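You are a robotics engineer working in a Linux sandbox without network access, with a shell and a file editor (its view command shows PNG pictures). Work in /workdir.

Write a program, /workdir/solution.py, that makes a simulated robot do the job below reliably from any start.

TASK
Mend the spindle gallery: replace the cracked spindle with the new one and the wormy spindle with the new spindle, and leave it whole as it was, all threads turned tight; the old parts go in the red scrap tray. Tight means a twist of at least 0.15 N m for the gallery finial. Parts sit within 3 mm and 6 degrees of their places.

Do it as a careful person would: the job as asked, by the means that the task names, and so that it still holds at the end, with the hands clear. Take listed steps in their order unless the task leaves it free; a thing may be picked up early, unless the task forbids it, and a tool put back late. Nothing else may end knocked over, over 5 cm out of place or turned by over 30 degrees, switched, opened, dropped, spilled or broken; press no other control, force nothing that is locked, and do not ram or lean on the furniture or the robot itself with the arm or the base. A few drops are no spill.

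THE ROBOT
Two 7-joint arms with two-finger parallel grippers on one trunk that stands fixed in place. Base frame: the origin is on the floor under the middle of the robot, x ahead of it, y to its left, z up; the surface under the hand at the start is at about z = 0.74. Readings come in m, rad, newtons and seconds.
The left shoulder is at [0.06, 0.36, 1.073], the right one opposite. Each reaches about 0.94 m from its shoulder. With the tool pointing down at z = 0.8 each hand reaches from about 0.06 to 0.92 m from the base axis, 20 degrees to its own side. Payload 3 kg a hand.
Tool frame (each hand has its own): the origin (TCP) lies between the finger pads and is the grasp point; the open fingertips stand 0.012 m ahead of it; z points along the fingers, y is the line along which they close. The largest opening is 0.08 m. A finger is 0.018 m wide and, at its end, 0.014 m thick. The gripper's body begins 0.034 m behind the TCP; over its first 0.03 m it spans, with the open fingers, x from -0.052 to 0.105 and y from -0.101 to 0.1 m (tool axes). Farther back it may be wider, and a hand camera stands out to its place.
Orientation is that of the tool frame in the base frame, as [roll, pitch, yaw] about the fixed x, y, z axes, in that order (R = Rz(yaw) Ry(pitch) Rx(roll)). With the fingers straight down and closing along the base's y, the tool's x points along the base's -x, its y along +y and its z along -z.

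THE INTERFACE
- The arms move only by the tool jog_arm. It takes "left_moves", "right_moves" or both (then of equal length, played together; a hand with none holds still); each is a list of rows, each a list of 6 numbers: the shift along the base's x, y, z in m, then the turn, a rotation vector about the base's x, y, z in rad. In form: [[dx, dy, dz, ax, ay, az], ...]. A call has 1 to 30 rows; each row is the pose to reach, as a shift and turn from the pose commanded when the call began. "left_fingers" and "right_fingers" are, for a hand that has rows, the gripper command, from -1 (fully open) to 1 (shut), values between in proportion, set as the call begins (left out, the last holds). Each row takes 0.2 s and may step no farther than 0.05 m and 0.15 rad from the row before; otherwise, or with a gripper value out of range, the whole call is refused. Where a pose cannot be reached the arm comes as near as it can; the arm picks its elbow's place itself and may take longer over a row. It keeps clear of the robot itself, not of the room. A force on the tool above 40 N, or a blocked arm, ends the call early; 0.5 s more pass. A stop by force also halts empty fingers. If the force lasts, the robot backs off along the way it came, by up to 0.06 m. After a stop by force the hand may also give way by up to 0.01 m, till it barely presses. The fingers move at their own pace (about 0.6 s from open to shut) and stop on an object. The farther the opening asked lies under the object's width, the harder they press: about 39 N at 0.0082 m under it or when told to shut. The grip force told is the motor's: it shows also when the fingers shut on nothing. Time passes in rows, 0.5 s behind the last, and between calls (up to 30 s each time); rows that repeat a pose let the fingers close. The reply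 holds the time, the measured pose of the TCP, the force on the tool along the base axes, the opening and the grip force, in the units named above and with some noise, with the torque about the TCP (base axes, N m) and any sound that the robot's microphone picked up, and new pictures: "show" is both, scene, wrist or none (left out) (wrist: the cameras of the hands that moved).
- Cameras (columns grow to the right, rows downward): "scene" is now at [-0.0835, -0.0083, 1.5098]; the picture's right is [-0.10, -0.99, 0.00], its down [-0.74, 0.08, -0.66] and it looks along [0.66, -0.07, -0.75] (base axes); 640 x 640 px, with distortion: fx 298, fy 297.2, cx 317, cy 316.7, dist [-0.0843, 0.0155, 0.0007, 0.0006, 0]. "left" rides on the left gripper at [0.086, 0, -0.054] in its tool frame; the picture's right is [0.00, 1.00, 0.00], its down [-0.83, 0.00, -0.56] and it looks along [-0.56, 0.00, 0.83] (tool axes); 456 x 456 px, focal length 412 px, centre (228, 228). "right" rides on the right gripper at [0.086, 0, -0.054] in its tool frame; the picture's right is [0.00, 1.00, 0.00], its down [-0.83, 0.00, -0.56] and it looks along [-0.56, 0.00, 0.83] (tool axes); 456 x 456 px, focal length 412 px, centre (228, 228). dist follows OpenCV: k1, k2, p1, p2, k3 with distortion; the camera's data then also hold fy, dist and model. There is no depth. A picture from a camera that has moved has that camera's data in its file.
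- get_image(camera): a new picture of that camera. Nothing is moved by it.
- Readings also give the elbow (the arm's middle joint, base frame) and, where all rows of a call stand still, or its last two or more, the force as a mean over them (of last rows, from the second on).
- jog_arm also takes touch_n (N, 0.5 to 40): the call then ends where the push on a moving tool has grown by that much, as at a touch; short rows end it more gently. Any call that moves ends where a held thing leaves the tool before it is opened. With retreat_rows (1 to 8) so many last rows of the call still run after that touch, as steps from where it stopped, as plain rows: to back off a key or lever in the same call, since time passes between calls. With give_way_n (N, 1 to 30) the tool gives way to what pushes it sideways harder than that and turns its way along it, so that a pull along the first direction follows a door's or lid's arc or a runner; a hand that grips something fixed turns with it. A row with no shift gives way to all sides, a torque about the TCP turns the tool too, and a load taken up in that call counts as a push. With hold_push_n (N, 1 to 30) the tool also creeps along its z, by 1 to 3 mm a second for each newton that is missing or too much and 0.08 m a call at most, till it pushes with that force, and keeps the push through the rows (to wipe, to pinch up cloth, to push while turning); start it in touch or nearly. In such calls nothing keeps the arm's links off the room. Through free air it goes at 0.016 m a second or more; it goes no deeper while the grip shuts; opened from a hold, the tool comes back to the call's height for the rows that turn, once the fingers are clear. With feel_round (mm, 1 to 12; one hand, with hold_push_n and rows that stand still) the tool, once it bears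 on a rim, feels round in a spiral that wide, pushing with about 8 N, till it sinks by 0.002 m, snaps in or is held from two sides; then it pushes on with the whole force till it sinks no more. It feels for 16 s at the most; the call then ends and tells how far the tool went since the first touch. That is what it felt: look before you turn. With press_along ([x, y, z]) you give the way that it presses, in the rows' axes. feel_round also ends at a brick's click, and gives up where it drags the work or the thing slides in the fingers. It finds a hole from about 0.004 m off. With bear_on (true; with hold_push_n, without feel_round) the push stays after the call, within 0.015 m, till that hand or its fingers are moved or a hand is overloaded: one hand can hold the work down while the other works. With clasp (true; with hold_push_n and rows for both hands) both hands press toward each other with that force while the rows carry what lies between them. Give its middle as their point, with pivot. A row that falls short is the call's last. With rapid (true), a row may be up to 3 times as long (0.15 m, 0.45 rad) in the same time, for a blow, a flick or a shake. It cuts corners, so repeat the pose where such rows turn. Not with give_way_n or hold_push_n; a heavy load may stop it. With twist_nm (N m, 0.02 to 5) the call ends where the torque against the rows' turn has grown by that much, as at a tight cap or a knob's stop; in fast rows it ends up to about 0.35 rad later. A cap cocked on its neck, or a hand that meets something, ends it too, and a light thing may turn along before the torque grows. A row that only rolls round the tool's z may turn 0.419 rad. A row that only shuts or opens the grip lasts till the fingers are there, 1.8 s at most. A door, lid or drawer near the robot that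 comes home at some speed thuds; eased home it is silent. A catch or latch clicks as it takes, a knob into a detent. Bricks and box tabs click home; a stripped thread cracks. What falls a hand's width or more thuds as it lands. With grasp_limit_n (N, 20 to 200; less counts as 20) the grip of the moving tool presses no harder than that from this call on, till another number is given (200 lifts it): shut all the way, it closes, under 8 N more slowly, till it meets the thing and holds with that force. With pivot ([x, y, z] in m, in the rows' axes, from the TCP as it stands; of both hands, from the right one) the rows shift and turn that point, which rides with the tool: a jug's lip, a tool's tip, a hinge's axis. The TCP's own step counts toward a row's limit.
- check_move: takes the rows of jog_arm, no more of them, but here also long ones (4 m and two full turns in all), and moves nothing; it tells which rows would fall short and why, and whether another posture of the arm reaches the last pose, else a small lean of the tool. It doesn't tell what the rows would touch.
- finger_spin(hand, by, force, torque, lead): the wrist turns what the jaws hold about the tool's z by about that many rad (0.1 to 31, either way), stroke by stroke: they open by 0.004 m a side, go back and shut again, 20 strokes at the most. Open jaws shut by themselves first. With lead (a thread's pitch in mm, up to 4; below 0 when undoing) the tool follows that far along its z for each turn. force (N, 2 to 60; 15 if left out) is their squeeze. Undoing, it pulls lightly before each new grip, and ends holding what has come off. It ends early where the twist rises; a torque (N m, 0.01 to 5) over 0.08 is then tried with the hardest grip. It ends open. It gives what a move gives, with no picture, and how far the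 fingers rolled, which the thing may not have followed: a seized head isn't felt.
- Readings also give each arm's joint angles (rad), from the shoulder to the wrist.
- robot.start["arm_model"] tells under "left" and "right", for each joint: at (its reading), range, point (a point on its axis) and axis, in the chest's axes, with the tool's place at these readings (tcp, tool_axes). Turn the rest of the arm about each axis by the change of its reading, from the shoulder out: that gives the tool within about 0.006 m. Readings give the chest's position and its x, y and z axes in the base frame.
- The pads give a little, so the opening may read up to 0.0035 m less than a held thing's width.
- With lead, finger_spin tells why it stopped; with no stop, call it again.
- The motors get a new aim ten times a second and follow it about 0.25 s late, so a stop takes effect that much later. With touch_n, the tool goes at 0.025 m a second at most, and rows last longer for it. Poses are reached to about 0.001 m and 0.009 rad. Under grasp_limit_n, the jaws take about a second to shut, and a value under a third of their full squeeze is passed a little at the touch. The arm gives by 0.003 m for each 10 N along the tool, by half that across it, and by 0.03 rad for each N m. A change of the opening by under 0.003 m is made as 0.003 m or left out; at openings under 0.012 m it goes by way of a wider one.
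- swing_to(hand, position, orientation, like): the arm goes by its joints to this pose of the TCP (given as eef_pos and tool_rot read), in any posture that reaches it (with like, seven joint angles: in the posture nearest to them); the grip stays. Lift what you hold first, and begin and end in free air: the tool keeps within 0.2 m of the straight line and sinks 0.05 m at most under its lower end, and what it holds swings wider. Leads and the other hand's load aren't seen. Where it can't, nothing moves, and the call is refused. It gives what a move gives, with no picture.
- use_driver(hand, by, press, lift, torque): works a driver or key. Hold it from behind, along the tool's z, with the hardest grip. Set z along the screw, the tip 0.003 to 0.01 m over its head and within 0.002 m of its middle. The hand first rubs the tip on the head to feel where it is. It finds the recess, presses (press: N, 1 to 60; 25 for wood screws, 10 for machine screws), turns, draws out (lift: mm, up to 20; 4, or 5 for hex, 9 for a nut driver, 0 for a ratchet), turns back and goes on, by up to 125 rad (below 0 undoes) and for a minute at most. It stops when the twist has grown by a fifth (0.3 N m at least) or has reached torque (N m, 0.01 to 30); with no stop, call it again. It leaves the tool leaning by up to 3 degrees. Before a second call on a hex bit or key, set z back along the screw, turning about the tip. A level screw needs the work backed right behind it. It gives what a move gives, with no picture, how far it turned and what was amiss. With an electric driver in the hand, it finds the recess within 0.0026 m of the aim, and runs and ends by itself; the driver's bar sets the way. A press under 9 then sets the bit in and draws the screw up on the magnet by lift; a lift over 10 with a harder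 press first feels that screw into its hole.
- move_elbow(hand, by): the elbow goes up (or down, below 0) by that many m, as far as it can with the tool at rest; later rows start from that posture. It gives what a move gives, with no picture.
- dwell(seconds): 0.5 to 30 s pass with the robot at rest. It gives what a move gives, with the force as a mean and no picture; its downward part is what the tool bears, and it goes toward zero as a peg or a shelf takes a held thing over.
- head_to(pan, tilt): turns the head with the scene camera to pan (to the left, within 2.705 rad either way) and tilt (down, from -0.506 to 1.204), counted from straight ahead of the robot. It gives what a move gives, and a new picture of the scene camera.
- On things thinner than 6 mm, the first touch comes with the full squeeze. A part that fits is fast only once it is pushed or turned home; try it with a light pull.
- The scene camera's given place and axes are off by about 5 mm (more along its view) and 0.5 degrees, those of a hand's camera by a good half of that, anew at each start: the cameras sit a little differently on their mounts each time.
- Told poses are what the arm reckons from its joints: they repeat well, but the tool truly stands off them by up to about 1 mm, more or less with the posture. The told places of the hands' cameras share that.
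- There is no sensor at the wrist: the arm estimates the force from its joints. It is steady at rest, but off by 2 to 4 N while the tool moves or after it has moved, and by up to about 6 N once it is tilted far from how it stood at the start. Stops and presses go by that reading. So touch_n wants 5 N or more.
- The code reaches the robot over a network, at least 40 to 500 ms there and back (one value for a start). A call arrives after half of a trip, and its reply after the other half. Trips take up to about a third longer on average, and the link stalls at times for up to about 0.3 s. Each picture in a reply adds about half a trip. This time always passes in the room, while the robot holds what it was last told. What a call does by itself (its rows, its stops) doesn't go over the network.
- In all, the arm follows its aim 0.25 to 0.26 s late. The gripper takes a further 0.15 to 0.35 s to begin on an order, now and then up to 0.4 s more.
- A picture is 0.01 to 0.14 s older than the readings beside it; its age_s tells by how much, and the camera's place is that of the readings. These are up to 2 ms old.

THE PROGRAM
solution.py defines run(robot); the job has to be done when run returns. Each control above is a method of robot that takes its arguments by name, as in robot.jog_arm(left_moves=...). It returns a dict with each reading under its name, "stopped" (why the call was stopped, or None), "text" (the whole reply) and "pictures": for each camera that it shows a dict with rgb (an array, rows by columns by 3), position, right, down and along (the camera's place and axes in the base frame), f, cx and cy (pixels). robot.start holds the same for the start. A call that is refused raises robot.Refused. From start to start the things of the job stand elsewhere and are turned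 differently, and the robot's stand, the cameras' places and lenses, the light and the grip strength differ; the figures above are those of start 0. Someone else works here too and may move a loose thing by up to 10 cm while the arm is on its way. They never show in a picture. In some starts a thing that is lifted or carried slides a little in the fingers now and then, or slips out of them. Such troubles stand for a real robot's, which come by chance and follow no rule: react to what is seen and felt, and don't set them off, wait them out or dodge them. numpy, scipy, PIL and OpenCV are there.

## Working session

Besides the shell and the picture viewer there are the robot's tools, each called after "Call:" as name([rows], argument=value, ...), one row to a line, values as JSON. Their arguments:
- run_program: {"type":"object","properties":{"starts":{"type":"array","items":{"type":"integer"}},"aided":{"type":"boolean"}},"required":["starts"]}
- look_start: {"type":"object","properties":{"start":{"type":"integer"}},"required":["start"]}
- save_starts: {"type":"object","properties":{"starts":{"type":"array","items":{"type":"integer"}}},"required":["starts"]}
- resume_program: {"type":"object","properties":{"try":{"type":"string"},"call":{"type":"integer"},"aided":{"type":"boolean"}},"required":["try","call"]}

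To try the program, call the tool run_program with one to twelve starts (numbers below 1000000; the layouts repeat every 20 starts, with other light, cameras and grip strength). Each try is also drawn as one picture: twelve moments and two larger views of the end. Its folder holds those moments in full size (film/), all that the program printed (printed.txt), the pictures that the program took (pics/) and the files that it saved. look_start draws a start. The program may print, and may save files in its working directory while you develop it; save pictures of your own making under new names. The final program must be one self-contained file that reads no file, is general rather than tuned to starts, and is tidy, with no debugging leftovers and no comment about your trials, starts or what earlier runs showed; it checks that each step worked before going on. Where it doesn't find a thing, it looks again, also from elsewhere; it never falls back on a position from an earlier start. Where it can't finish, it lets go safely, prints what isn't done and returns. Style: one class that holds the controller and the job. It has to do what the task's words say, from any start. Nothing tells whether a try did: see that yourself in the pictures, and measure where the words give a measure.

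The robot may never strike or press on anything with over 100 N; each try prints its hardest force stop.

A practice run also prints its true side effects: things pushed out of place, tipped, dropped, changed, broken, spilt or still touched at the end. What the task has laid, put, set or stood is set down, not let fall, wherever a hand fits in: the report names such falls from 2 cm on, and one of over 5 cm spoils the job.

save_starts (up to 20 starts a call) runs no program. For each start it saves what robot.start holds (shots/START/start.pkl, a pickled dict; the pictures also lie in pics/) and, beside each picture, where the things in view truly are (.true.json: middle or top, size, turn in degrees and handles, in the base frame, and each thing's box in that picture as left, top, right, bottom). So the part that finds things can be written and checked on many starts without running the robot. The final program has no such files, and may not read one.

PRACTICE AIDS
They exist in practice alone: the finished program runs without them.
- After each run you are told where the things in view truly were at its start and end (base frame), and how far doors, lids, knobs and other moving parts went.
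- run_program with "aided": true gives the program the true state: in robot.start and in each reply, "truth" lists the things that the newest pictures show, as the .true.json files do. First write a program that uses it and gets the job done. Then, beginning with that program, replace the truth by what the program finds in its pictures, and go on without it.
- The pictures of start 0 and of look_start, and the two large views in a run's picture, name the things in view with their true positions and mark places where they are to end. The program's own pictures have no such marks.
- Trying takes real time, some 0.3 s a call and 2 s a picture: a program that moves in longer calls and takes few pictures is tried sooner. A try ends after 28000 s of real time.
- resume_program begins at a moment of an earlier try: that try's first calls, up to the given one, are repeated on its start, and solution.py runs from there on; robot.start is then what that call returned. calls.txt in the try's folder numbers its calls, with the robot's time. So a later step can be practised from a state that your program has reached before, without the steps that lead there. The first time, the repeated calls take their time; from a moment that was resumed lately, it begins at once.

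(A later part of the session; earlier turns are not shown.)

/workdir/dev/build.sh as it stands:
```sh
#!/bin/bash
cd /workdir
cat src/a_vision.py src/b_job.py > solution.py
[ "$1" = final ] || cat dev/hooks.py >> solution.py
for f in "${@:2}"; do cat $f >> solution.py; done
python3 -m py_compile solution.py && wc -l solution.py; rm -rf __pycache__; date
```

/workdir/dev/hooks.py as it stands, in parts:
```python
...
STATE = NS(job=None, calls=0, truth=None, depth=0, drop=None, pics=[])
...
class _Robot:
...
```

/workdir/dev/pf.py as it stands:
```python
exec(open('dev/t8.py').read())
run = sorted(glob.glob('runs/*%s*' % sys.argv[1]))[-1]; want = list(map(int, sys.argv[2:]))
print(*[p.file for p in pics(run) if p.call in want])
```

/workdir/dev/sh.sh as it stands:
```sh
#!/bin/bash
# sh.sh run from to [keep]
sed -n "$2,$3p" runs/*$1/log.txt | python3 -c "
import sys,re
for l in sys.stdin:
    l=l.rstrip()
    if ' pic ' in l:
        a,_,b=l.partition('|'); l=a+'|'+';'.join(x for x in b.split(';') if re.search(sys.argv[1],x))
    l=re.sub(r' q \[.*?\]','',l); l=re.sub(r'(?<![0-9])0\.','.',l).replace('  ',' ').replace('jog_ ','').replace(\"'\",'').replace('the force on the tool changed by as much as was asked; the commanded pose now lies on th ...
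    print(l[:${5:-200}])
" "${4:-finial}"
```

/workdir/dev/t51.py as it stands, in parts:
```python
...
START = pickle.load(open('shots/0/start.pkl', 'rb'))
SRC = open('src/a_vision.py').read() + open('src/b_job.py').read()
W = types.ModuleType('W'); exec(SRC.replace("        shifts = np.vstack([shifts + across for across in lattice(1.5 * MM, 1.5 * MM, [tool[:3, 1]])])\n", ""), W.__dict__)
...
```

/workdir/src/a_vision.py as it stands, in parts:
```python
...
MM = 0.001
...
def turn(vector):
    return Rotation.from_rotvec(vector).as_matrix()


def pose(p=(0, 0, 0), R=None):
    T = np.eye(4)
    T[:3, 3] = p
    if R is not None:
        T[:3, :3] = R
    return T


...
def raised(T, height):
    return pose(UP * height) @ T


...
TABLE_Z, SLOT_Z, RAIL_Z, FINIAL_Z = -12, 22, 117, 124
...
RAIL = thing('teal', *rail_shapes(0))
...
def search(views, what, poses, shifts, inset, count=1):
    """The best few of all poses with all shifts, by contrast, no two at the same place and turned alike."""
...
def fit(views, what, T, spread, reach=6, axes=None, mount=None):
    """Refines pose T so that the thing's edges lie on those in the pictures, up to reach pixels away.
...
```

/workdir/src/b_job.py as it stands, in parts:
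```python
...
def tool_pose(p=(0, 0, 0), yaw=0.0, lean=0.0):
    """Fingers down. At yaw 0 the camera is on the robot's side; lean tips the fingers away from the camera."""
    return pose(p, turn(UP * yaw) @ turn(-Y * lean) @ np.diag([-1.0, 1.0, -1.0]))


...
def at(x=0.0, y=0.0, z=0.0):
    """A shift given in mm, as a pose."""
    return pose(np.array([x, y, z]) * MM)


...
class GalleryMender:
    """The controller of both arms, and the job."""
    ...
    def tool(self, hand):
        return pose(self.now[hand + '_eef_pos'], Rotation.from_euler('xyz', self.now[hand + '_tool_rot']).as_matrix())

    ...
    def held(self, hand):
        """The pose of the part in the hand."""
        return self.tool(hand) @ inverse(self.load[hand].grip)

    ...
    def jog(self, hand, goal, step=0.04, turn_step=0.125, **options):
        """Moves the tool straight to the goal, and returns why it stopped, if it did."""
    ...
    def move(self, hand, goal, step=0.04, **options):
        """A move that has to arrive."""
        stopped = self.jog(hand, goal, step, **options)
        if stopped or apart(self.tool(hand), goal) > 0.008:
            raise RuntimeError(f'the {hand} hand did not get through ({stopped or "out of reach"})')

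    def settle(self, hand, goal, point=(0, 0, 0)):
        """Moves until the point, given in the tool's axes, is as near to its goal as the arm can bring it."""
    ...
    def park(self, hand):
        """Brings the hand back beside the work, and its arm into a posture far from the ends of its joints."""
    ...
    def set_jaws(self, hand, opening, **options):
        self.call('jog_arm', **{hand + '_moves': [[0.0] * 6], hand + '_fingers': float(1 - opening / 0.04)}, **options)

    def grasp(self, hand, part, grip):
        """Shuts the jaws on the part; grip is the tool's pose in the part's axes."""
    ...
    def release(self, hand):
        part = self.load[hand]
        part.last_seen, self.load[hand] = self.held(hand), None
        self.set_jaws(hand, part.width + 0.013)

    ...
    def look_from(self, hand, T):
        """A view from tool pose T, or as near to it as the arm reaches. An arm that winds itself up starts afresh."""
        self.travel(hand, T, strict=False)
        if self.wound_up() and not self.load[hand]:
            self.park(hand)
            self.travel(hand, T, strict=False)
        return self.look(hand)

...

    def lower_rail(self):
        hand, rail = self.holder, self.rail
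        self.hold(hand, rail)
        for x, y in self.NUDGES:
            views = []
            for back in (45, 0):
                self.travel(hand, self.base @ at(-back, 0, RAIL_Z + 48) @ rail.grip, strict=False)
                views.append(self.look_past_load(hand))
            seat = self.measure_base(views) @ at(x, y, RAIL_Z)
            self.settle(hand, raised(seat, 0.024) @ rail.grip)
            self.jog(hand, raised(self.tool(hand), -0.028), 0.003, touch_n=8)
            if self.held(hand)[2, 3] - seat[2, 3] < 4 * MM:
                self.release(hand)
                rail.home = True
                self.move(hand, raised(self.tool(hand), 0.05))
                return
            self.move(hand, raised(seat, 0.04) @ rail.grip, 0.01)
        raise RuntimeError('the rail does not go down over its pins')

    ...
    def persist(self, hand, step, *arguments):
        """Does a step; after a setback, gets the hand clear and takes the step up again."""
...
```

```bash
cd /workdir && dev/sh.sh 041_start155 760 1010 "rail|^ ?sp \[0\.7" 330 | grep -v "   fit\|> measure" | sed 's/!! stops so far: 1, the hardest at 111 N//' | cut -c1-260 | head -90; grep -n "^32[0-2]\b\|^ *32[0-2]\b" runs/041_start155/calls.txt | cut -c1-400
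```

```text
   < find <[ .7259 -.6058 .7474] h-178.7 t175.5>
   > unfold right
   > park right
     #293 775.1s r n11 -> [.4199, -.41, 1.0998] [3.14, .007, -3.135] F [4.5, .3, -.1] Tz .15 o .0799 .0
     #294 780.1s swin r n0 {position: [.42, -.41, 1.1], orientation: [3.141592653589793, .0, 3.141592653589793], like: [.6, -.75, -.6, 2.55, -.45, 1.27, .3]} -> [.4198, -.4101, 1.0999] [-3.14, .002, 3.138] F [1.9, 2.6, -.2] Tz .0 o .0799 .1
    #295 783.6s r n13 -> [.7189, -.0541, .9466] [3.142, -.005, -3.137] F [1.8, .2, .1] Tz -.05 o .0799 .2
   > plan_grip right top rail <[ .7259 -.6058 .7474] h-178.7 t175.5>
   < plan <[ .7259 -.6058 .7534] h-88.7 t180.0> cost .18 lean 1.57 open .045 [ .  -.   .006]
    #297 785.9s r n1 {right_fingers: -.125} -> [.7196, -.0547, .9463] [3.14, -.003, -3.137] F [1.7, .9, .3] Tz -.02 o .0449 .0
    #298 789.6s r n14 -> [.7256, -.6053, .9209] [3.138, .007, -1.547] F [1.1, 1.3, 1.0] Tz .14 o .0449 .1
    #299 791.1s r n3 -> [.7263, -.6067, .8052] [-3.14, -.007, -1.552] F [2.2, 1.2, .8] Tz .02 o .0449 .1
    #300 pic right | sp [.72, -.107, .818] y-90 t0; sp [.719, -.003, .818] y-90 t0; sp [.72, .047, .818] y-93 t0; sp [.72, -.157, .818] y-90 t0; top rail [.726, -.605, .747] y-89 t0
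   > come_down right <[ .7262 -.6058 .7534] h-88.7 t180.0>
    #301 794.4s r n5 {touch_n: 7} -> [.7261, -.605, .7606] [3.141, .003, -1.55] F [1.5, 1.6, 1.1] Tz .0 o .0449 .0
    #302 796.1s r n4 {touch_n: 6} -> [.726, -.6069, .7531] [3.141, .001, -1.55] F [1.3, 2.0, 2.0] Tz .05 o .0449 .0
   < come_down False
    #303 797.1s r n1 -> [.7265, -.6053, .753] [-3.142, -.005, -1.543] F [1.0, 1.5, .9] Tz .04 o .0449 .1
    #304 798.2s r n1 -> [.7268, -.6062, .7543] [3.142, .005, -1.553] F [1.1, 1.8, -.1] Tz -.04 o .0449 .1
    #305 799.3s r n1 -> [.7257, -.605, .7531] [3.142, -.003, -1.545] F [1.6, 1.0, .7] Tz -.02 o .0449 .0
    #306 800.4s r n1 -> [.7258, -.6059, .7529] [3.142, -.003, -1.545] F [1.6, 1.8, .8] Tz -.04 o .0449 .0
    #307 801.4s r n1 -> [.7265, -.6057, .7537] [3.142, -.003, -1.545] F [1.8, 1.3, .5] Tz .03 o .0449 .0
   > grasp right top rail <[.0003 .0001 .0063] h-89.8 t179.9>
    #308 803.5s r n1 {right_fingers: 1.0, grasp_limit_n: 200} -> [.7263, -.6056, .7537] [3.14, -.003, -1.545] F [2.5, 1.6, 1.2] Tz .03 o .0338 41.7
    #309 805.7s r n7 {touch_n: 20} -> [.7264, -.6058, .7833] [3.14, -.003, -1.545] F [2.6, 1.5, -1.9] Tz .14 o .0338 42.2
   #310 808.2s r n5 -> [.7262, -.6063, .8839] [3.14, -.003, -1.545] F [1.0, .8, -2.4] Tz .09 o .0338 41.8
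   #311 813.6s r n22 -> [.6764, -.0783, .9217] [-3.136, -.002, -1.564] F [1.6, -.6, -1.6] Tz .05 o .0338 41.6
   #312 815.0s r n1 -> [.6751, -.0559, .9237] [3.138, -.004, -1.569] F [1.3, .5, -.9] Tz .0 o .0338 42.0
   #313 pic right | sp [.72, -.107, .818] y-90 t0; sp [.719, -.003, .818] y-90 t0; sp [.72, .047, .818] y-93 t0; sp [.72, -.157, .818] y-90 t0; top rail [.675, -.054, .917] y-90 t0
  < load <[ .6758 -.0553 .9164] h.0 t.3> tcp in part [-.0007 -.0006 .0073] lean -.000
   #314 817.9s r n2 -> [.7182, -.0549, .9243] [-3.141, .004, -1.567] F [.6, .8, .5] Tz .09 o .0338 42.3
   #315 pic right | sp [.72, -.107, .818] y-90 t0; sp [.719, -.003, .818] y-90 t0; sp [.72, .047, .818] y-93 t0; sp [.72, -.157, .818] y-90 t0; top rail [.719, -.054, .918] y-90 t1
  < load <[ .7187 -.0544 .9176] h.0 t.2> tcp in part [-.0005 -.0005 .0067] lean -.000
  < measure_base <[ .7204 -.057  .7524] h.1 t.0>
   #316 824.0s r n2 -> [.7203, -.0575, .8999] [-3.141, .004, -1.567] F [.4, .4, .8] Tz .07 o .0338 42.1
   #317 825.1s r n1 -> [.7202, -.0578, .9] [3.142, -.005, -1.567] F [.6, .7, -.1] Tz .0 o .0338 41.9
   #318 826.1s r n1 -> [.7192, -.0567, .901] [3.142, -.005, -1.567] F [1.0, .2, -1.1] Tz -.08 o .0338 42.7
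   #319 827.2s r n1 -> [.7202, -.0579, .8993] [3.141, -.005, -1.569] F [.5, 1.1, .0] Tz -.05 o .0338 42.5
   #320 828.3s r n1 -> [.7201, -.057, .9002] [3.142, .004, -1.567] F [.5, .6, -.7] Tz .0 o .0338 42.3
   #321 832.0s r n10 {touch_n: 8} -> [.7208, -.0563, .8814] [-3.138, .005, -1.571] F [2.2, 1.2, 5.2] Tz -.08 o .0338 41.9  stopped in row 10 (right hand): the force on the tool passed its limit at 111 N (the readings are from after the stop); the commanded pos
   #322 833.6s r n4 -> [.7191, -.0581, .9136] [-3.141, -.003, -1.562] F [1.6, .4, -3.2] Tz .08 o .0338 41.9 
   #323 835.0s r n2 -> [.6748, -.0582, .9239] [3.14, -.002, -1.571] F [3.1, .9, -1.4] Tz .03 o .0338 41.8 
   #324 pic right | sp [.72, -.107, .818] y-89 t0; sp [.72, -.004, .818] y-95 t0; sp [.72, .047, .818] y-105 t0; sp [.721, -.157, .818] y-86 t0; top rail [.675, -.057, .92] y-90 t3
  < load <[ .6757 -.0582 .9194] h.1 t2.2> tcp in part [-.0009 .0002 .0045] lean -.000
   #325 838.0s r n2 -> [.7189, -.0561, .9223] [3.136, -.038, -1.569] F [.1, -.4, -1.5] Tz .06 o .0338 41.8 
   #326 pic right | sp [.72, -.107, .818] y-89 t0; sp [.72, -.004, .818] y-95 t0; sp [.72, .047, .818] y-105 t0; sp [.721, -.157, .818] y-86 t0; top rail [.72, -.055, .918] y-90 t1
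  < load <[ .7197 -.0561 .9174] h.2 t.3> tcp in part [-.0009 -.   .0049] lean -.000
  < measure_base <[ .7207 -.0565 .7517] h-.1 t.0>
   #327 843.3s r n2 -> [.7198, -.0566, .8976] [-3.138, -.047, -1.569] F [1.7, 1.0, -.6] Tz -.08 o .0338 41.9 
   #328 844.4s r n1 -> [.7196, -.0566, .8967] [-3.138, -.039, -1.578] F [2.0, 1.0, -.2] Tz -.1 o .0338 41.6 
   #329 845.5s r n1 -> [.7202, -.0566, .8979] [-3.138, -.039, -1.578] F [1.2, 1.0, -1.0] Tz -.13 o .0338 41.8 
   #330 846.5s r n1 -> [.7203, -.0565, .898] [-3.138, -.039, -1.578] F [1.3, 1.0, -1.1] Tz -.15 o .0338 41.9 
   #331 847.6s r n1 -> [.7195, -.0563, .8976] [-3.138, -.039, -1.578] F [1.8, 1.1, -.8] Tz -.15 o .0338 42.0 
   #332 850.8s r n10 {touch_n: 8} -> [.7198, -.0564, .873] [-3.138, -.041, -1.576] F [1.2, 1.7, 2.3] Tz -.04 o .0338 42.1  stopped in row 10 (right hand): touch rows line, as far along as the tool got
  > release right
   #333 852.2s r n1 {right_fingers: -.17500000000000004} -> [.7199, -.0564, .873] [-3.138, -.041, -1.576] F [1.4, 1.7, 2.4] Tz -.09 o .0467 .1 
   #334 853.5s r n2 -> [.7194, -.0565, .9226] [3.141, -.035, -1.576] F [2.4, 1.0, -1.4] Tz -.14 o .0467 .0 
  > look_over_middle
   #335 855.1s r n1 {right_fingers: -.25} -> [.7195, -.0563, .923] [-3.14, -.033, -1.576] F [2.3, .8, -.9] Tz -.14 o .0498 .1 
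   #336 860.3s r n22 -> [.7208, -.0562, .9305] [-3.142, -.002, 1.997] F [2.3, .4, -.9] Tz .26 o .0498 .1 
   #337 pic right | sp [.72, -.107, .818] y-89 t0; sp [.72, -.004, .818] y-95 t0; sp [.72, .047, .818] y-105 t0; sp [.721, -.157, .818] y-86 t0; top rail [.72, -.055, .869] y-90 t0
   #338 864.4s r n13 -> [.7209, -.0565, .9315] [3.14, .0, -2.703] F [2.5, -.2, -.3] Tz .02 o .0498 .1 
   #339 pic right | sp [.72, -.107, .818] y-89 t0; sp [.72, -.004, .818] y-95 t0; sp [.72, .047, .818] y-105 t0; sp [.721, -.157, .818] y-86 t0; top rail [.72, -.055, .869] y-90 t0
   #340 868.4s r n13 -> [.7206, -.0567, .9301] [3.138, -.002, -1.143] F [.8, -.2, -.2] Tz .16 o .0498 .0 
   #341 pic right | sp [.72, -.107, .818] y-89 t0; sp [.72, -.004, .818] y-95 t0; sp [.72, .047, .818] y-105 t0; sp [.721, -.157, .818] y-86 t0; top rail [.72, -.055, .869] y-90 t0
   #342 872.5s r n13 -> [.7209, -.057, .9307] [-3.138, .002, .431] F [1.2, .8, -.3] Tz -.14 o .0498 .0 
   #343 pic right | sp [.72, -.107, .818] y-89 t0; sp [.72, -.004, .818] y-95 t0; sp [.72, .047, .818] y-105 t0; sp [.721, -.157, .818] y-86 t0; top rail [.72, -.055, .869] y-90 t0
  < look_over_middle [4]
  < measure_base <[ .7204 -.0569 .7517] h-.1 t.1>
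 > refit_finial
 > track_finial
 > seek_tray right
  > seek right scrap tray red <[ .5588 -.2363 .7394] h-.4 t.0> [-1.5708 -1.309 -1.0472 -.7854 -.5236 -.2618 .   .2618 .5236 .7854 1.0472 1.309 ]
   #344 882.8s r n22 -> [.5384, -.193, 1.0048] [3.052, -.075, -2.283] F [2.3, 1.4, -.9] Tz .06 o .0498 .0 
   #345 885.2s r n7 -> [.4799, -.2357, 1.0277] [-3.142, -.15, -3.14] F [3.2, 2.2, -1.2] Tz .09 o .0498 .0 
   #346 pic right | sp [.72, -.107, .818] y-89 t0; sp [.72, -.004, .818] y-95 t0; sp [.72, .047, .818] y-105 t0; sp [.721, -.157, .818] y-86 t0; top rail [.72, -.055, .869] y-90 t0
  < locate <[ .5586 -.2378 .7394] h-.3 t.0> s.86 c.99
  < seek <[ .5586 -.2378 .7394] h-.3 t.0>
 < scrap [<[ .5487 -.2546 .7534] h60.2 t90.0>, <[ .5389 -.1997 .7534] h57.5 t90.0>]
 > start_finial
  > hold right finial
  > pick_up right finial
   > unfold right
   > park right
     #347 888.0s r n5 -> [.4202, -.4106, 1.0999] [-3.14, .004, -3.138] F [1.2, 2.8, .2] Tz -.01 o .0498 .0 
     #348 889.5s swin r n0 {position: [.42, -.41, 1.1], orientation: [3.141592653589793, .0, 3.141592653589793], like: [.6, -.75, -.6, 2.55, -.45, 1.27, .3]} -> [.42, -.4098, 1.1002] [-3.137, .002, -3.14] F [1.6, .8, .8] Tz .08 o .0498 .2 
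    #349 893.0s r n13 -> [.7202, -.0569, .9452] [3.138, -.007, 3.137] F [1.4, -.2, -.3] Tz .08 o .0498 .0 
   > plan_grip right finial <[ .6002 -.0569 .7394] h.0 t.0>
   < plan <[ .6002 -.0569 .7534] h-150.0 t180.0> cost .22 lean -.00 open .037 [.  .  .014]
    #351 894.9s r n1 {right_fingers: .07499999999999984} -> [.7202, -.0569, .9453] [3.136, -.005, 3.137] F [1.6, .2, -.5] Tz .04 o .0369 .1 
    #352 896.8s r n5 -> [.5999, -.0573, .9215] [-3.136, .007, -2.616] F [2.8, .5, -.7] Tz .12 o .0369 .0 
320:320 828.3 s jog_arm
321:321 832.0 s jog_arm
322:322 833.6 s jog_arm
```

```bash
cd /workdir && python3 dev/pf.py 041_start155 315 324; ls runs/041_start155; sed -n 1,3p runs/041_start155/calls.txt | cut -c1-300
```

```text
runs/041_start155/pics/353_right.png runs/041_start155/pics/363_right.png
calls.txt
film
film.png
log.txt
pics
printed.txt
solution.py
1 2.0 s jog_arm
2 4.0 s swing_to
3 5.7 s jog_arm
```

```bash
cd /workdir && cat > dev/x_seat.py <<'EOF'

def run(robot):
    def show(r, tag):
        print(tag, r['time'], r['right_eef_pos'], 'F', r['right_ft_force'], 'T', r['right_torque'], r['right_opening'], r['stopped'])
    def truth():
        r = robot.get_image(camera='right')
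        print('   ', [(o['name'][:4], o['centre'], o['tilt']) for o in r['truth'] if o['name'] in ('top rail', 'spindle')])
    show(robot.start, 'start')
    rows = [[0, 0, -0.0028 * k, 0, 0, 0] for k in range(1, 11)]
    show(robot.jog_arm(right_moves=rows, touch_n=8), 'same'); truth()
EOF
dev/build.sh dev dev/x_seat.py
```

```text
1858 solution.py
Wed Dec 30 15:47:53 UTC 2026
```

Call:
resume_program(try="runs/041_start155", call=320, aided=true)

```text
start 155: the program ran to its end; ended at 833 s after 2 calls; force stops 1, the hardest at 111 N; side effects: gallery rail is still touched; picture: runs/042_start155/film.png
truly, at the start (base frame, m): spindle middle [0.565, 0.135, 0.808], turned -90.0 degrees; spindle middle [0.72, -0.003, 0.818], turned -90.0 degrees; spindle middle [0.565, 0.075, 0.808], turned -90.0 degrees; spindle middle [0.72, -0.157, 0.818], turned -90.0 degrees; top rail middle [0.72, -0.055, 0.869], turned -90.0 degrees; gallery finial middle [0.72, -0.055, 0.891], turned -90.0 degrees; cracked spindle middle [0.72, 0.047, 0.818], turned -90.0 degrees; wormy spindle middle [0.72, -0.107, 0.818], turned -90.0 degrees; scrap tray top [0.558, -0.238, 0.744], turned -90.0 degrees; red scrap tray middle [0.558, -0.238, 0.757], turned -90.0 degrees; red tape gun middle [0.664, 0.384, 0.769], turned 10.0 degrees; gallery base middle [0.72, -0.055, 0.817], turned -90.0 degrees
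truly, at the end (base frame, m): spindle middle [0.72, -0.107, 0.818], turned -89.0 degrees; spindle middle [0.718, -0.005, 0.818], turned -95.0 degrees; spindle middle [0.72, 0.047, 0.818], turned -105.0 degrees; spindle middle [0.721, -0.157, 0.818], turned -86.0 degrees; top rail middle [0.721, -0.055, 0.877], turned -90.0 degrees; gallery finial middle [0.6, -0.057, 0.755], turned -39.0 degrees; cracked spindle middle [0.539, -0.199, 0.754], turned 146.0 degrees; wormy spindle middle [0.549, -0.253, 0.754], turned -31.0 degrees; scrap tray top [0.558, -0.238, 0.744], turned -90.0 degrees; gallery base middle [0.72, -0.055, 0.817], turned -90.0 degrees; red scrap tray middle [0.558, -0.238, 0.757], turned -90.0 degrees; spindle gallery leaflet middle [0.975, 0.082, 0.873], turned -83.0 degrees; brown carton right bottom flap middle [0.543, 0.605, 0.745], turned to -0.0 degrees (shut 90.0, open 0.0); red tape gun middle [0.664, 0.384, 0.769], turned 10.0 degrees; brown carton back bottom flap middle [0.539, 0.635, 0.751], turned to 0.0 degrees (shut 90.0, open 0.0)
truly, parts that move: brown carton right bottom flap turns from 90 (shut) to 0 (open) degrees: -0 at the start, -0 to -0 on the way, -0 at the end; brown carton back bottom flap turns from 90 (shut) to 0 (open) degrees: 0 at the start, 0 to 0 on the way, 0 at the end
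start 828.3 [0.7202, -0.0569, 0.9] F [0.5, 0.6, -0.7] T [-0.13, 0.12, 0.0] 0.0338 None
same 832.0 [0.7209, -0.0565, 0.8814] F [2.2, 1.2, 5.2] T [0.09, 0.36, -0.08] 0.0338 stopped in row 10 (right hand): the force on the tool passed its limit at 111 N (the readings are from after the stop); the commanded pose is now the measured one
    [('spin', [0.72, -0.107, 0.818], 0), ('spin', [0.718, -0.005, 0.818], 3), ('spin', [0.72, 0.047, 0.818], 1), ('spin', [0.721, -0.157, 0.818], 0), ('top ', [0.721, -0.055, 0.877], 3)]
```

```bash
cd /workdir && cat > dev/x_seat.py <<'EOF'

def run(robot):
    def show(r, tag):
        print(tag, r['time'], r['right_eef_pos'], 'F', r['right_ft_force'], 'T', r['right_torque'], r['right_opening'], (r['stopped'] or '')[:75])
    def truth():
        r = robot.get_image(camera='right')
        print('   ', [(o['centre'], o['yaw'], o['tilt']) for o in r['truth'] if o['name'] in ('top rail', 'spindle')])
    rows = [[0, 0, -0.0028 * k, 0, 0, 0] for k in range(1, 6)]
    show(robot.jog_arm(right_moves=rows, touch_n=8), 'a'); truth()
    for k in range(7):
        r = robot.jog_arm(right_moves=[[0, 0, -0.0009, 0, 0, 0], [0, 0, -0.0018, 0, 0, 0]], touch_n=8)
        show(r, k); truth()
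        if r['stopped']: break
EOF
dev/build.sh dev dev/x_seat.py
```

```text
1861 solution.py
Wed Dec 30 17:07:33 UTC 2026
```

Call:
resume_program(try="runs/041_start155", call=320, aided=true)

```text
start 155: the program ran to its end; ended at 844 s after 16 calls; force stops 0; side effects: gallery rail is still touched; picture: runs/043_start155/film.png
truly, at the start (base frame, m): spindle middle [0.565, 0.135, 0.808], turned -90.0 degrees; spindle middle [0.72, -0.003, 0.818], turned -90.0 degrees; spindle middle [0.565, 0.075, 0.808], turned -90.0 degrees; spindle middle [0.72, -0.157, 0.818], turned -90.0 degrees; top rail middle [0.72, -0.055, 0.869], turned -90.0 degrees; gallery finial middle [0.72, -0.055, 0.891], turned -90.0 degrees; cracked spindle middle [0.72, 0.047, 0.818], turned -90.0 degrees; wormy spindle middle [0.72, -0.107, 0.818], turned -90.0 degrees; scrap tray top [0.558, -0.238, 0.744], turned -90.0 degrees; red scrap tray middle [0.558, -0.238, 0.757], turned -90.0 degrees; red tape gun middle [0.664, 0.384, 0.769], turned 10.0 degrees; gallery base middle [0.72, -0.055, 0.817], turned -90.0 degrees
truly, at the end (base frame, m): spindle middle [0.72, -0.107, 0.818], turned -90.0 degrees; spindle middle [0.719, -0.003, 0.818], turned -90.0 degrees; spindle middle [0.72, 0.047, 0.818], turned -93.0 degrees; spindle middle [0.72, -0.157, 0.818], turned -90.0 degrees; top rail middle [0.72, -0.056, 0.869], turned -90.0 degrees; gallery finial middle [0.6, -0.057, 0.755], turned -39.0 degrees; cracked spindle middle [0.539, -0.199, 0.754], turned 146.0 degrees; wormy spindle middle [0.549, -0.253, 0.754], turned -31.0 degrees; scrap tray top [0.558, -0.238, 0.744], turned -90.0 degrees; gallery base middle [0.72, -0.055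, 0.817], turned -90.0 degrees; red scrap tray middle [0.558, -0.238, 0.757], turned -90.0 degrees; spindle gallery leaflet middle [0.975, 0.082, 0.873], turned -83.0 degrees; brown carton right bottom flap middle [0.543, 0.605, 0.745], turned to -0.0 degrees (shut 90.0, open 0.0); red tape gun middle [0.664, 0.384, 0.769], turned 10.0 degrees; brown carton back bottom flap middle [0.539, 0.635, 0.751], turned to 0.0 degrees (shut 90.0, open 0.0)
truly, parts that move: brown carton right bottom flap turns from 90 (shut) to 0 (open) degrees: -0 at the start, -0 to -0 on the way, -0 at the end; brown carton back bottom flap turns from 90 (shut) to 0 (open) degrees: 0 at the start, 0 to 0 on the way, 0 at the end
a 830.6 [0.72, -0.0574, 0.8864] F [0.5, 1.3, -0.6] T [-0.1, 0.08, -0.03] 0.0338 
    [([0.72, -0.107, 0.818], -90.0, 0), ([0.719, -0.003, 0.818], -90.0, 0), ([0.72, 0.047, 0.818], -93.0, 0), ([0.72, -0.157, 0.818], -90.0, 0), ([0.72, -0.056, 0.88], -90.0, 1)]
0 832.4 [0.72, -0.0574, 0.8843] F [0.5, 1.2, -0.1] T [-0.08, 0.07, 0.01] 0.0338 
    [([0.72, -0.107, 0.818], -90.0, 0), ([0.719, -0.003, 0.818], -90.0, 0), ([0.72, 0.047, 0.818], -93.0, 0), ([0.72, -0.157, 0.818], -90.0, 0), ([0.72, -0.056, 0.878], -90.0, 1)]
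1 834.2 [0.7199, -0.0572, 0.8827] F [0.6, 0.5, 0.1] T [-0.01, 0.09, 0.0] 0.0338 
    [([0.72, -0.107, 0.818], -90.0, 0), ([0.719, -0.003, 0.818], -90.0, 0), ([0.72, 0.047, 0.818], -93.0, 0), ([0.72, -0.157, 0.818], -90.0, 0), ([0.72, -0.056, 0.876], -90.0, 1)]
2 836.1 [0.7196, -0.0573, 0.8806] F [0.7, 0.1, 0.5] T [0.05, 0.1, 0.07] 0.0338 
    [([0.72, -0.107, 0.818], -90.0, 0), ([0.719, -0.003, 0.818], -90.0, 0), ([0.72, 0.047, 0.818], -93.0, 0), ([0.72, -0.157, 0.818], -90.0, 0), ([0.72, -0.056, 0.874], -90.0, 1)]
3 838.0 [0.7195, -0.0572, 0.8792] F [0.7, 0.6, 0.6] T [0.02, 0.09, 0.05] 0.0338 
    [([0.72, -0.107, 0.818], -90.0, 0), ([0.719, -0.003, 0.818], -90.0, 0), ([0.72, 0.047, 0.818], -93.0, 0), ([0.72, -0.157, 0.818], -90.0, 0), ([0.72, -0.056, 0.873], -90.0, 1)]
4 839.8 [0.7198, -0.0572, 0.8773] F [0.9, 0.8, 0.2] T [0.03, 0.09, 0.1] 0.0338 
    [([0.72, -0.107, 0.818], -90.0, 0), ([0.719, -0.003, 0.818], -90.0, 0), ([0.72, 0.047, 0.818], -93.0, 0), ([0.72, -0.157, 0.818], -90.0, 0), ([0.72, -0.056, 0.871], -90.0, 1)]
5 841.6 [0.7198, -0.0575, 0.8761] F [0.6, 0.5, 1.2] T [-0.14, 0.06, 0.12] 0.0338 
    [([0.72, -0.107, 0.818], -90.0, 0), ([0.719, -0.003, 0.818], -90.0, 0), ([0.72, 0.047, 0.818], -93.0, 0), ([0.72, -0.157, 0.818], -90.0, 0), ([0.72, -0.056, 0.87], -90.0, 0)]
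6 843.5 [0.7197, -0.0573, 0.8755] F [0.1, 0.5, 4.2] T [-0.2, 0.13, -0.03] 0.0338 
    [([0.72, -0.107, 0.818], -90.0, 0), ([0.719, -0.003, 0.818], -90.0, 0), ([0.72, 0.047, 0.818], -93.0, 0), ([0.72, -0.157, 0.818], -90.0, 0), ([0.72, -0.056, 0.869], -90.0, 0)]
```

```bash
cd /workdir && cat > dev/x_cycles.py <<'EOF'

def run(robot):
    import collections, re
    job = STATE.job = GalleryMender(_Robot(robot))
    job.persist(None, job.survey); job.persist(job.holder, job.prepare); job.persist(job.holder, job.remove_finial)
    hand, rail = job.holder, job.rail
    grip = rail.shaft @ tool_pose(lean=np.pi / 2) @ at(z=-3)
    dice, count, events = np.random.default_rng(1), collections.Counter(), []
    def note(tag, stopped):
        count[tag] += 1
        if stopped and 'passed its limit' in stopped: events.append((tag, count[tag], re.search(r'row (\d+)', stopped)[1], re.search(r'at (\d+) N', stopped)[1]))
        elif stopped: count[tag + ' touch'] += 1
        return stopped and 'passed its limit' in stopped
    def take():
        job.set_jaws(hand, 0.05)
        view = job.look_from(hand, job.base @ at(z=RAIL_Z + 45) @ grip)
        found = fit([view], RAIL, job.base @ at(z=RAIL_Z), [1.5 * MM, 1.5 * MM, 0.5 * MM, 0, 0, 0.005])
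        job.move(hand, found.T @ grip, 0.01, touch_n=10); job.settle(hand, found.T @ grip); job.grasp(hand, rail, grip)
        return job.tool(hand)
    job.park(hand)
    try:
        for block in range(40):
            seat = take()
            try:
                for k in range(12):
                    way = 'ABC'[k % 3]
                    over = pose(np.r_[dice.normal(0, 0.5 * MM, 2), 0.0155], turn(dice.normal(0, 0.003, 3))) @ pose(-seat[:3, 3])
                    over = pose(seat[:3, 3]) @ over @ seat
                    if note('up', job.jog(hand, over, 0.005, touch_n=15)): break
                    left = job.tool(hand)[2, 3] - seat[2, 3]
                    if note(way, job.jog(hand, raised(job.tool(hand), -left + (-0.004 if way == 'A' else 0.002)), 0.003, touch_n=8)): break
                    if way == 'C' and note('C slow', job.jog(hand, raised(job.tool(hand), -0.005), 0.0008, touch_n=5)): break
                job.jog(hand, raised(seat, 0.001), 0.002, touch_n=6)
                job.release(hand)
            except RuntimeError as e:
                count['slip'] += 1
            rail.home = True
    except Exception as e: print('ended', repr(e))
    print(dict(count)); print(events)
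EOF
dev/build.sh dev dev/x_cycles.py
```

```text
1887 solution.py
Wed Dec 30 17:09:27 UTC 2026
```

Call:
run_program(starts=[142,136], aided=true)

```text
start 142: the program ran to its end; ended at 2985 s after 1682 calls; force stops 0; side effects: none; picture: runs/044_start142/film.png
truly, at the start (base frame, m): spindle middle [0.565, 0.085, 0.808], turned -90.0 degrees; spindle middle [0.72, -0.053, 0.818], turned -90.0 degrees; spindle middle [0.565, 0.025, 0.808], turned -90.0 degrees; spindle middle [0.72, -0.207, 0.818], turned -90.0 degrees; top rail middle [0.72, -0.105, 0.869], turned -90.0 degrees; gallery finial middle [0.72, -0.105, 0.891], turned -90.0 degrees; cracked spindle middle [0.72, -0.003, 0.818], turned -90.0 degrees; wormy spindle middle [0.72, -0.157, 0.818], turned -90.0 degrees; scrap tray top [0.557, -0.152, 0.744], turned 167.0 degrees; red scrap tray middle [0.557, -0.152, 0.757], turned 167.0 degrees; red tape gun middle [0.664, 0.334, 0.769], turned 10.0 degrees; gallery base middle [0.72, -0.105, 0.817], turned -90.0 degrees
truly, at the end (base frame, m): spindle middle [0.565, 0.085, 0.808], turned -90.0 degrees; spindle middle [0.719, -0.054, 0.818], turned -75.0 degrees; spindle middle [0.565, 0.025, 0.808], turned -90.0 degrees; spindle middle [0.719, -0.208, 0.818], turned -75.0 degrees; top rail middle [0.718, -0.107, 0.869], turned -90.0 degrees; gallery finial middle [0.579, -0.044, 0.755], turned -90.0 degrees; cracked spindle middle [0.719, -0.003, 0.818], turned -105.0 degrees; wormy spindle middle [0.719, -0.158, 0.818], turned -75.0 degrees; scrap tray top [0.557, -0.152, 0.744], turned 167.0 degrees; gallery base middle [0.719, -0.106, 0.817], turned -90.0 degrees; red scrap tray middle [0.557, -0.152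, 0.757], turned 167.0 degrees; spindle gallery leaflet middle [0.975, -0.107, 0.873], turned -94.0 degrees; brown carton right bottom flap middle [0.543, 0.555, 0.745], turned to -0.0 degrees (shut 90.0, open 0.0); brown carton back bottom flap middle [0.539, 0.585, 0.751], turned to 0.0 degrees (shut 90.0, open 0.0); red tape gun middle [0.664, 0.334, 0.769], turned 10.0 degrees; brown carton back wall middle [0.63, 0.585, 0.751], turned to 178.0 degrees (shut 90.0, open 0.0)
truly, parts that move: brown carton right bottom flap turns from 90 (shut) to 0 (open) degrees: -0 at the start, -0 to -0 on the way, -0 at the end; brown carton back bottom flap turns from 90 (shut) to 0 (open) degrees: 0 at the start, 0 to 0 on the way, 0 at the end; brown carton back wall turns from 90 (shut) to 0 (open) degrees: 178 at the start, 178 to 178 on the way, 178 at the end
{'up': 480, 'A': 160, 'A touch': 88, 'B': 160, 'C': 160, 'C slow': 160, 'C slow touch': 127, 'B touch': 3, 'C touch': 2}
[]

start 136: the program ran to its end; ended at 2732 s after 1670 calls; force stops 0; side effects: none; picture: runs/044_start136/film.png
truly, at the start (base frame, m): spindle middle [0.515, 0.135, 0.808], turned -90.0 degrees; spindle middle [0.67, -0.003, 0.818], turned -90.0 degrees; spindle middle [0.515, 0.075, 0.808], turned -90.0 degrees; spindle middle [0.67, -0.157, 0.818], turned -90.0 degrees; top rail middle [0.67, -0.055, 0.869], turned -90.0 degrees; gallery finial middle [0.67, -0.055, 0.891], turned -90.0 degrees; cracked spindle middle [0.67, 0.047, 0.818], turned -90.0 degrees; wormy spindle middle [0.67, -0.107, 0.818], turned -90.0 degrees; scrap tray top [0.51, -0.176, 0.744], turned -90.0 degrees; gallery base middle [0.67, -0.055, 0.817], turned -90.0 degrees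; red tape gun middle [0.614, 0.384, 0.769], turned 10.0 degrees; red scrap tray middle [0.51, -0.176, 0.757], turned -90.0 degrees
truly, at the end (base frame, m): spindle middle [0.515, 0.135, 0.808], turned -90.0 degrees; spindle middle [0.669, -0.002, 0.818], turned -70.0 degrees; spindle middle [0.515, 0.075, 0.808], turned -90.0 degrees; spindle middle [0.669, -0.155, 0.818], turned -75.0 degrees; top rail middle [0.669, -0.054, 0.869], turned -90.0 degrees; gallery finial middle [0.529, -0.034, 0.755], turned -128.0 degrees; cracked spindle middle [0.669, 0.048, 0.818], turned -105.0 degrees; wormy spindle middle [0.669, -0.105, 0.818], turned -75.0 degrees; scrap tray top [0.51, -0.176, 0.744], turned -90.0 degrees; gallery base middle [0.669, -0.054, 0.817], turned -90.0 degrees; red scrap tray middle [0.51, -0.176, 0.757], turned -90.0 degrees; spindle gallery leaflet middle [0.951, 0.0, 0.873], turned -85.0 degrees; red tape gun middle [0.614, 0.384, 0.769], turned 10.0 degrees; brown carton back bottom flap middle [0.488, 0.635, 0.751], turned to 0.0 degrees (shut 90.0, open 0.0); brown carton back wall middle [0.58, 0.635, 0.751], turned to 178.0 degrees (shut 90.0, open 0.0)
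truly, parts that move: brown carton right bottom flap turns from 90 (shut) to 0 (open) degrees: -0 at the start, -0 to -0 on the way, -0 at the end; brown carton back bottom flap turns from 90 (shut) to 0 (open) degrees: 0 at the start, 0 to 0 on the way, 0 at the end; brown carton back wall turns from 90 (shut) to 0 (open) degrees: 178 at the start, 178 to 178 on the way, 178 at the end
{'up': 470, 'A': 157, 'A touch': 139, 'B': 157, 'C': 156, 'C slow': 156, 'C slow touch': 129, 'B touch': 10, 'slip': 1, 'C touch': 8}
[]
```

```bash
cd /workdir && cat > dev/x_seat.py <<'EOF'

def run(robot):
    def show(r, tag):
        print(tag, r['time'], r['right_eef_pos'], 'F', r['right_ft_force'], 'T', r['right_torque'], r['right_opening'], (r['stopped'] or '')[:75])
    def truth():
        r = robot.get_image(camera='right')
        print('   ', [(o['centre'], o['yaw'], o['tilt']) for o in r['truth'] if o['name'] in ('top rail', 'spindle')])
    rows = [[0, 0, -0.0028 * k, 0, 0, 0] for k in range(1, 9)]
    show(robot.jog_arm(right_moves=rows, touch_n=8), 'short'); truth()
    show(robot.jog_arm(right_moves=[[0] * 6], right_fingers=-0.175), 'open'); truth()
    show(robot.jog_arm(right_moves=[[0, 0, 0.025, 0, 0, 0], [0, 0, 0.05, 0, 0, 0]]), 'up'); truth()
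EOF
dev/build.sh dev dev/x_seat.py
```

```text
1859 solution.py
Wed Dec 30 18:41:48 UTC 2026
```

Call:
resume_program(try="runs/041_start155", call=320, aided=true)

```text
start 155: the program ran to its end; ended at 835 s after 6 calls; force stops 0; side effects: none; picture: runs/045_start155/film.png
truly, at the start (base frame, m): spindle middle [0.565, 0.135, 0.808], turned -90.0 degrees; spindle middle [0.72, -0.003, 0.818], turned -90.0 degrees; spindle middle [0.565, 0.075, 0.808], turned -90.0 degrees; spindle middle [0.72, -0.157, 0.818], turned -90.0 degrees; top rail middle [0.72, -0.055, 0.869], turned -90.0 degrees; gallery finial middle [0.72, -0.055, 0.891], turned -90.0 degrees; cracked spindle middle [0.72, 0.047, 0.818], turned -90.0 degrees; wormy spindle middle [0.72, -0.107, 0.818], turned -90.0 degrees; scrap tray top [0.558, -0.238, 0.744], turned -90.0 degrees; red scrap tray middle [0.558, -0.238, 0.757], turned -90.0 degrees; red tape gun middle [0.664, 0.384, 0.769], turned 10.0 degrees; gallery base middle [0.72, -0.055, 0.817], turned -90.0 degrees
truly, at the end (base frame, m): spindle middle [0.72, -0.107, 0.818], turned -90.0 degrees; spindle middle [0.72, -0.003, 0.818], turned -90.0 degrees; spindle middle [0.72, 0.047, 0.818], turned -93.0 degrees; spindle middle [0.72, -0.157, 0.818], turned -90.0 degrees; top rail middle [0.72, -0.055, 0.869], turned -90.0 degrees; gallery finial middle [0.6, -0.057, 0.755], turned -39.0 degrees; cracked spindle middle [0.539, -0.199, 0.754], turned 146.0 degrees; wormy spindle middle [0.549, -0.253, 0.754], turned -31.0 degrees; scrap tray top [0.558, -0.238, 0.744], turned -90.0 degrees; gallery base middle [0.72, -0.055, 0.817], turned -90.0 degrees; spindle gallery leaflet middle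 [0.975, 0.082, 0.873], turned -83.0 degrees; red scrap tray middle [0.558, -0.238, 0.757], turned -90.0 degrees; brown carton right bottom flap middle [0.543, 0.605, 0.745], turned to -0.0 degrees (shut 90.0, open 0.0); red tape gun middle [0.664, 0.384, 0.769], turned 10.0 degrees; brown carton back bottom flap middle [0.539, 0.635, 0.751], turned to 0.0 degrees (shut 90.0, open 0.0)
truly, parts that move: brown carton right bottom flap turns from 90 (shut) to 0 (open) degrees: -0 at the start, -0 to -0 on the way, -0 at the end; brown carton back bottom flap turns from 90 (shut) to 0 (open) degrees: 0 at the start, 0 to 0 on the way, 0 at the end
short 830.8 [0.7191, -0.0572, 0.878] F [1.0, 0.5, 0.3] T [0.04, 0.1, 0.03] 0.0338 
    [([0.72, -0.107, 0.818], -90.0, 0), ([0.72, -0.003, 0.818], -90.0, 0), ([0.72, 0.047, 0.818], -93.0, 0), ([0.72, -0.157, 0.818], -90.0, 0), ([0.72, -0.056, 0.871], -90.0, 1)]
open 832.9 [0.7191, -0.0571, 0.8782] F [0.6, 0.6, 1.2] T [0.04, 0.05, 0.01] 0.0467 
    [([0.72, -0.107, 0.818], -90.0, 0), ([0.72, -0.003, 0.818], -90.0, 0), ([0.72, 0.047, 0.818], -93.0, 0), ([0.72, -0.157, 0.818], -90.0, 0), ([0.72, -0.055, 0.869], -90.0, 0)]
up 834.7 [0.7195, -0.0568, 0.9276] F [3.0, 1.0, 0.0] T [-0.09, 0.29, 0.24] 0.0467 
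    [([0.72, -0.107, 0.818], -90.0, 0), ([0.72, -0.003, 0.818], -90.0, 0), ([0.72, 0.047, 0.818], -93.0, 0), ([0.72, -0.157, 0.818], -90.0, 0), ([0.72, -0.055, 0.869], -90.0, 0)]
```

```bash
cd /workdir && python3 - <<'EOF'
p='src/b_job.py'; s=open(p).read()
old="""    def lower_rail(self):
        hand, rail = self.holder, self.rail
"""
new='''    def lower_rail(self):
        """Threads the rail on its pins, and lets go just short of its seat so that the arm does not jam it."""
        hand, rail = self.holder, self.rail
'''
assert old in s; s=s.replace(old,new)
old="            self.jog(hand, raised(self.tool(hand), -0.028), 0.003, touch_n=8)\n            if self.held(hand)[2, 3] - seat[2, 3] < 4 * MM:"
new="            self.jog(hand, raised(self.tool(hand), seat[2, 3] + 2.5 * MM - self.held(hand)[2, 3]), 0.002, touch_n=6)\n            if self.held(hand)[2, 3] - seat[2, 3] < 4 * MM:"
assert old in s; s=s.replace(old,new)
open(p,'w').write(s)
EOF
n=$(grep -n "XX centre_on" runs/041_start145/log.txt | head -1 | cut -d: -f1); dev/sh.sh 041_start145 $((n-22)) $((n+32)) "finial" 200 | cut -c1-190
```

```text
   #90 168.9s r n13 -> [.7689, -.0546, .9424] [-3.141, .005, -1.166] F [.9, .3, -1.1] Tz -.12 o .04 .1
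   #91 169.9s r n1 -> [.7689, -.0542, .9271] [3.14, -.004, -1.164] F [.0, -.4, -.3] Tz -.05 o .04 .2
  > centre_on_finial
   #92 pic right | finial [.77, -.055, .891] y-90 t0
    fit gold <[ .769 -.0548 .8774] h-.1 t.1> s.73 c.68
    fit gold <[ .7691 -.0549 .8776] h-.1 t.1> s.73 c.68
    fit gold <[ .7691 -.0549 .8777] h-.1 t.2> s.72 c.68
    fit gold <[ .769 -.0548 .8818] h-.1 t.1> s.20 c.40
   #93 172.5s r n4 {touch_n: 10} -> [.7688, -.0549, .89] [3.14, -.004, -1.164] F [.7, .9, -.9] Tz .13 o .04 .1
   #94 173.4s r n1 -> [.7688, -.055, .8902] [-3.14, .004, -1.162] F [.2, 1.1, -.8] Tz .11 o .04 .0
   #95 174.4s r n1 -> [.7687, -.0549, .8913] [-3.14, .004, -1.162] F [.5, .7, -1.1] Tz .17 o .04 .1
   #96 175.3s r n1 -> [.7699, -.0539, .8905] [-3.14, .004, -1.162] F [.6, .9, -.7] Tz .15 o .04 .1
   #97 176.3s r n1 -> [.7688, -.0548, .8903] [-3.14, .004, -1.162] F [1.1, .6, -.2] Tz .06 o .04 .1
  < centre_on_finial .0008
   #98 240.3s fing r n0 {by: -31, force: 30, torque: .6, lead: -1.0} -> [.7696, -.0545, .8928] [3.135, .006, .59] F [.2, .9, -1.0] Tz -.01 o .0385 .2 !! fingers rolled: -14.312 strokes: 6
  > centre_on_finial
   #99 pic right | finial [.769, -.055, .893] y12 t0
    fit gold <[ .7689 -.0546 .8765] h-.1 t.0> s.46 c.28
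    fit gold <[ .7689 -.0546 .8792] h-.1 t.0> s.25 c.56
    fit gold <[ .7689 -.0545 .8813] h-.1 t.1> s.34 c.65
    fit gold <[ .7689 -.0545 .882 ] h-.1 t.1> s.37 c.55
   #100 241.7s r n1 {right_fingers: .0} -> [.7696, -.0545, .8928] [3.135, .006, .59] F [.3, .7, -1.1] Tz -.01 o .0385 .1
  XX centre_on_finial the finial is not where it was measured
  #101 243.7s r n4 {touch_n: 20} -> [.7693, -.0542, .9228] [3.133, .006, .59] F [-1.1, .2, -1.4] Tz .09 o .0385 .0
 > remove_finial
 > track_finial
 > unscrew_finial
  > hover_over_finial
  > park right
    #102 244.6s r n1 -> [.7692, -.0548, .942] [3.135, .006, .59] F [.2, .6, -1.3] Tz .02 o .0385 .1
    #103 249.7s r n22 -> [.5131, -.315, 1.059] [-3.14, .0, -2.149] F [-.3, -.4, -1.1] Tz .13 o .0385 .0
    #104 252.1s r n8 -> [.4202, -.41, 1.0992] [3.136, -.003, 3.14] F [1.5, -.3, .1] Tz -.02 o .0385 .0
    #105 254.5s swin r n0 {position: [.42, -.41, 1.1], orientation: [3.141592653589793, .0, 3.141592653589793], like: [.6, -.75, -.6, 2.55, -.45, 1.27, .3]} -> [.4203, -.4097, 1.1001] [-3.14
  > look_over_middle
    #106 255.6s r n1 {right_fingers: -.25} -> [.4202, -.4098, 1.0999] [-3.14, .002, -3.14] F [-.7, .4, -.6] Tz .03 o .0495 .1
    #107 259.9s r n14 -> [.7685, -.0556, .9441] [-3.14, .0, 1.977] F [-.2, .1, -.5] Tz -.01 o .0495 .1
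    #108 261.6s r n1 -> [.7686, -.0537, .9299] [-3.14, .0, 1.979] F [.3, -.5, -.7] Tz .02 o .0495 .0
    #109 pic right | finial [.769, -.055, .893] y12 t0
    #110 262.8s r n1 -> [.7694, -.0538, .942] [3.142, .0, 1.978] F [.4, -1.2, -.1] Tz .03 o .0495 .0
    #111 266.1s r n13 -> [.7682, -.0541, .9435] [3.138, -.004, -2.733] F [.1, .6, -.4] Tz .13 o .0495 .1
    #112 267.1s r n1 -> [.7694, -.0544, .9315] [-3.141, .002, -2.735] F [-.8, 1.2, 1.0] Tz .18 o .0495 .1
    #113 pic right | finial [.769, -.055, .893] y12 t0
    #114 268.3s r n1 -> [.7696, -.0547, .9421] [-3.14, .002, -2.735] F [-1.0, -.2, -.3] Tz .03 o .0495 .1
    #115 271.7s r n13 -> [.7684, -.0542, .9425] [3.139, .0, -1.164] F [.8, .1, -.4] Tz -.03 o .0495 .2
    #116 272.6s r n1 -> [.769, -.0549, .9324] [3.141, .0, -1.168] F [.2, .6, .7] Tz -.1 o .0495 .0
    #117 pic right | finial [.769, -.055, .893] y12 t0
    #118 273.9s r n1 -> [.7685, -.0551, .9411] [3.14, .0, -1.168] F [.1, .9, .0] Tz -.05 o .0495 .1
    #119 277.2s r n13 -> [.7697, -.0547, .9431] [-3.137, -.002, .412] F [.6, -.6, -.5] Tz -.05 o .0495 .1
    #120 278.1s r n1 -> [.7687, -.054, .9323] [3.14, .003, .4] F [.9, .8, -.2] Tz -.11 o .0495 .1
    #121 pic right | finial [.769, -.055, .893] y12 t0
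  < look_over_middle [4]
  > measure_base [4]
    fit teal <[ .7679 -.0546 .7525] h-.0 t.1> s.74 c.60
    fit teal <[ .7679 -.0545 .7525] h-.0 t.1> s.73 c.60
    fit teal <[ .7679 -.0545 .7525] h-.0 t.1> s.74 c.60
```

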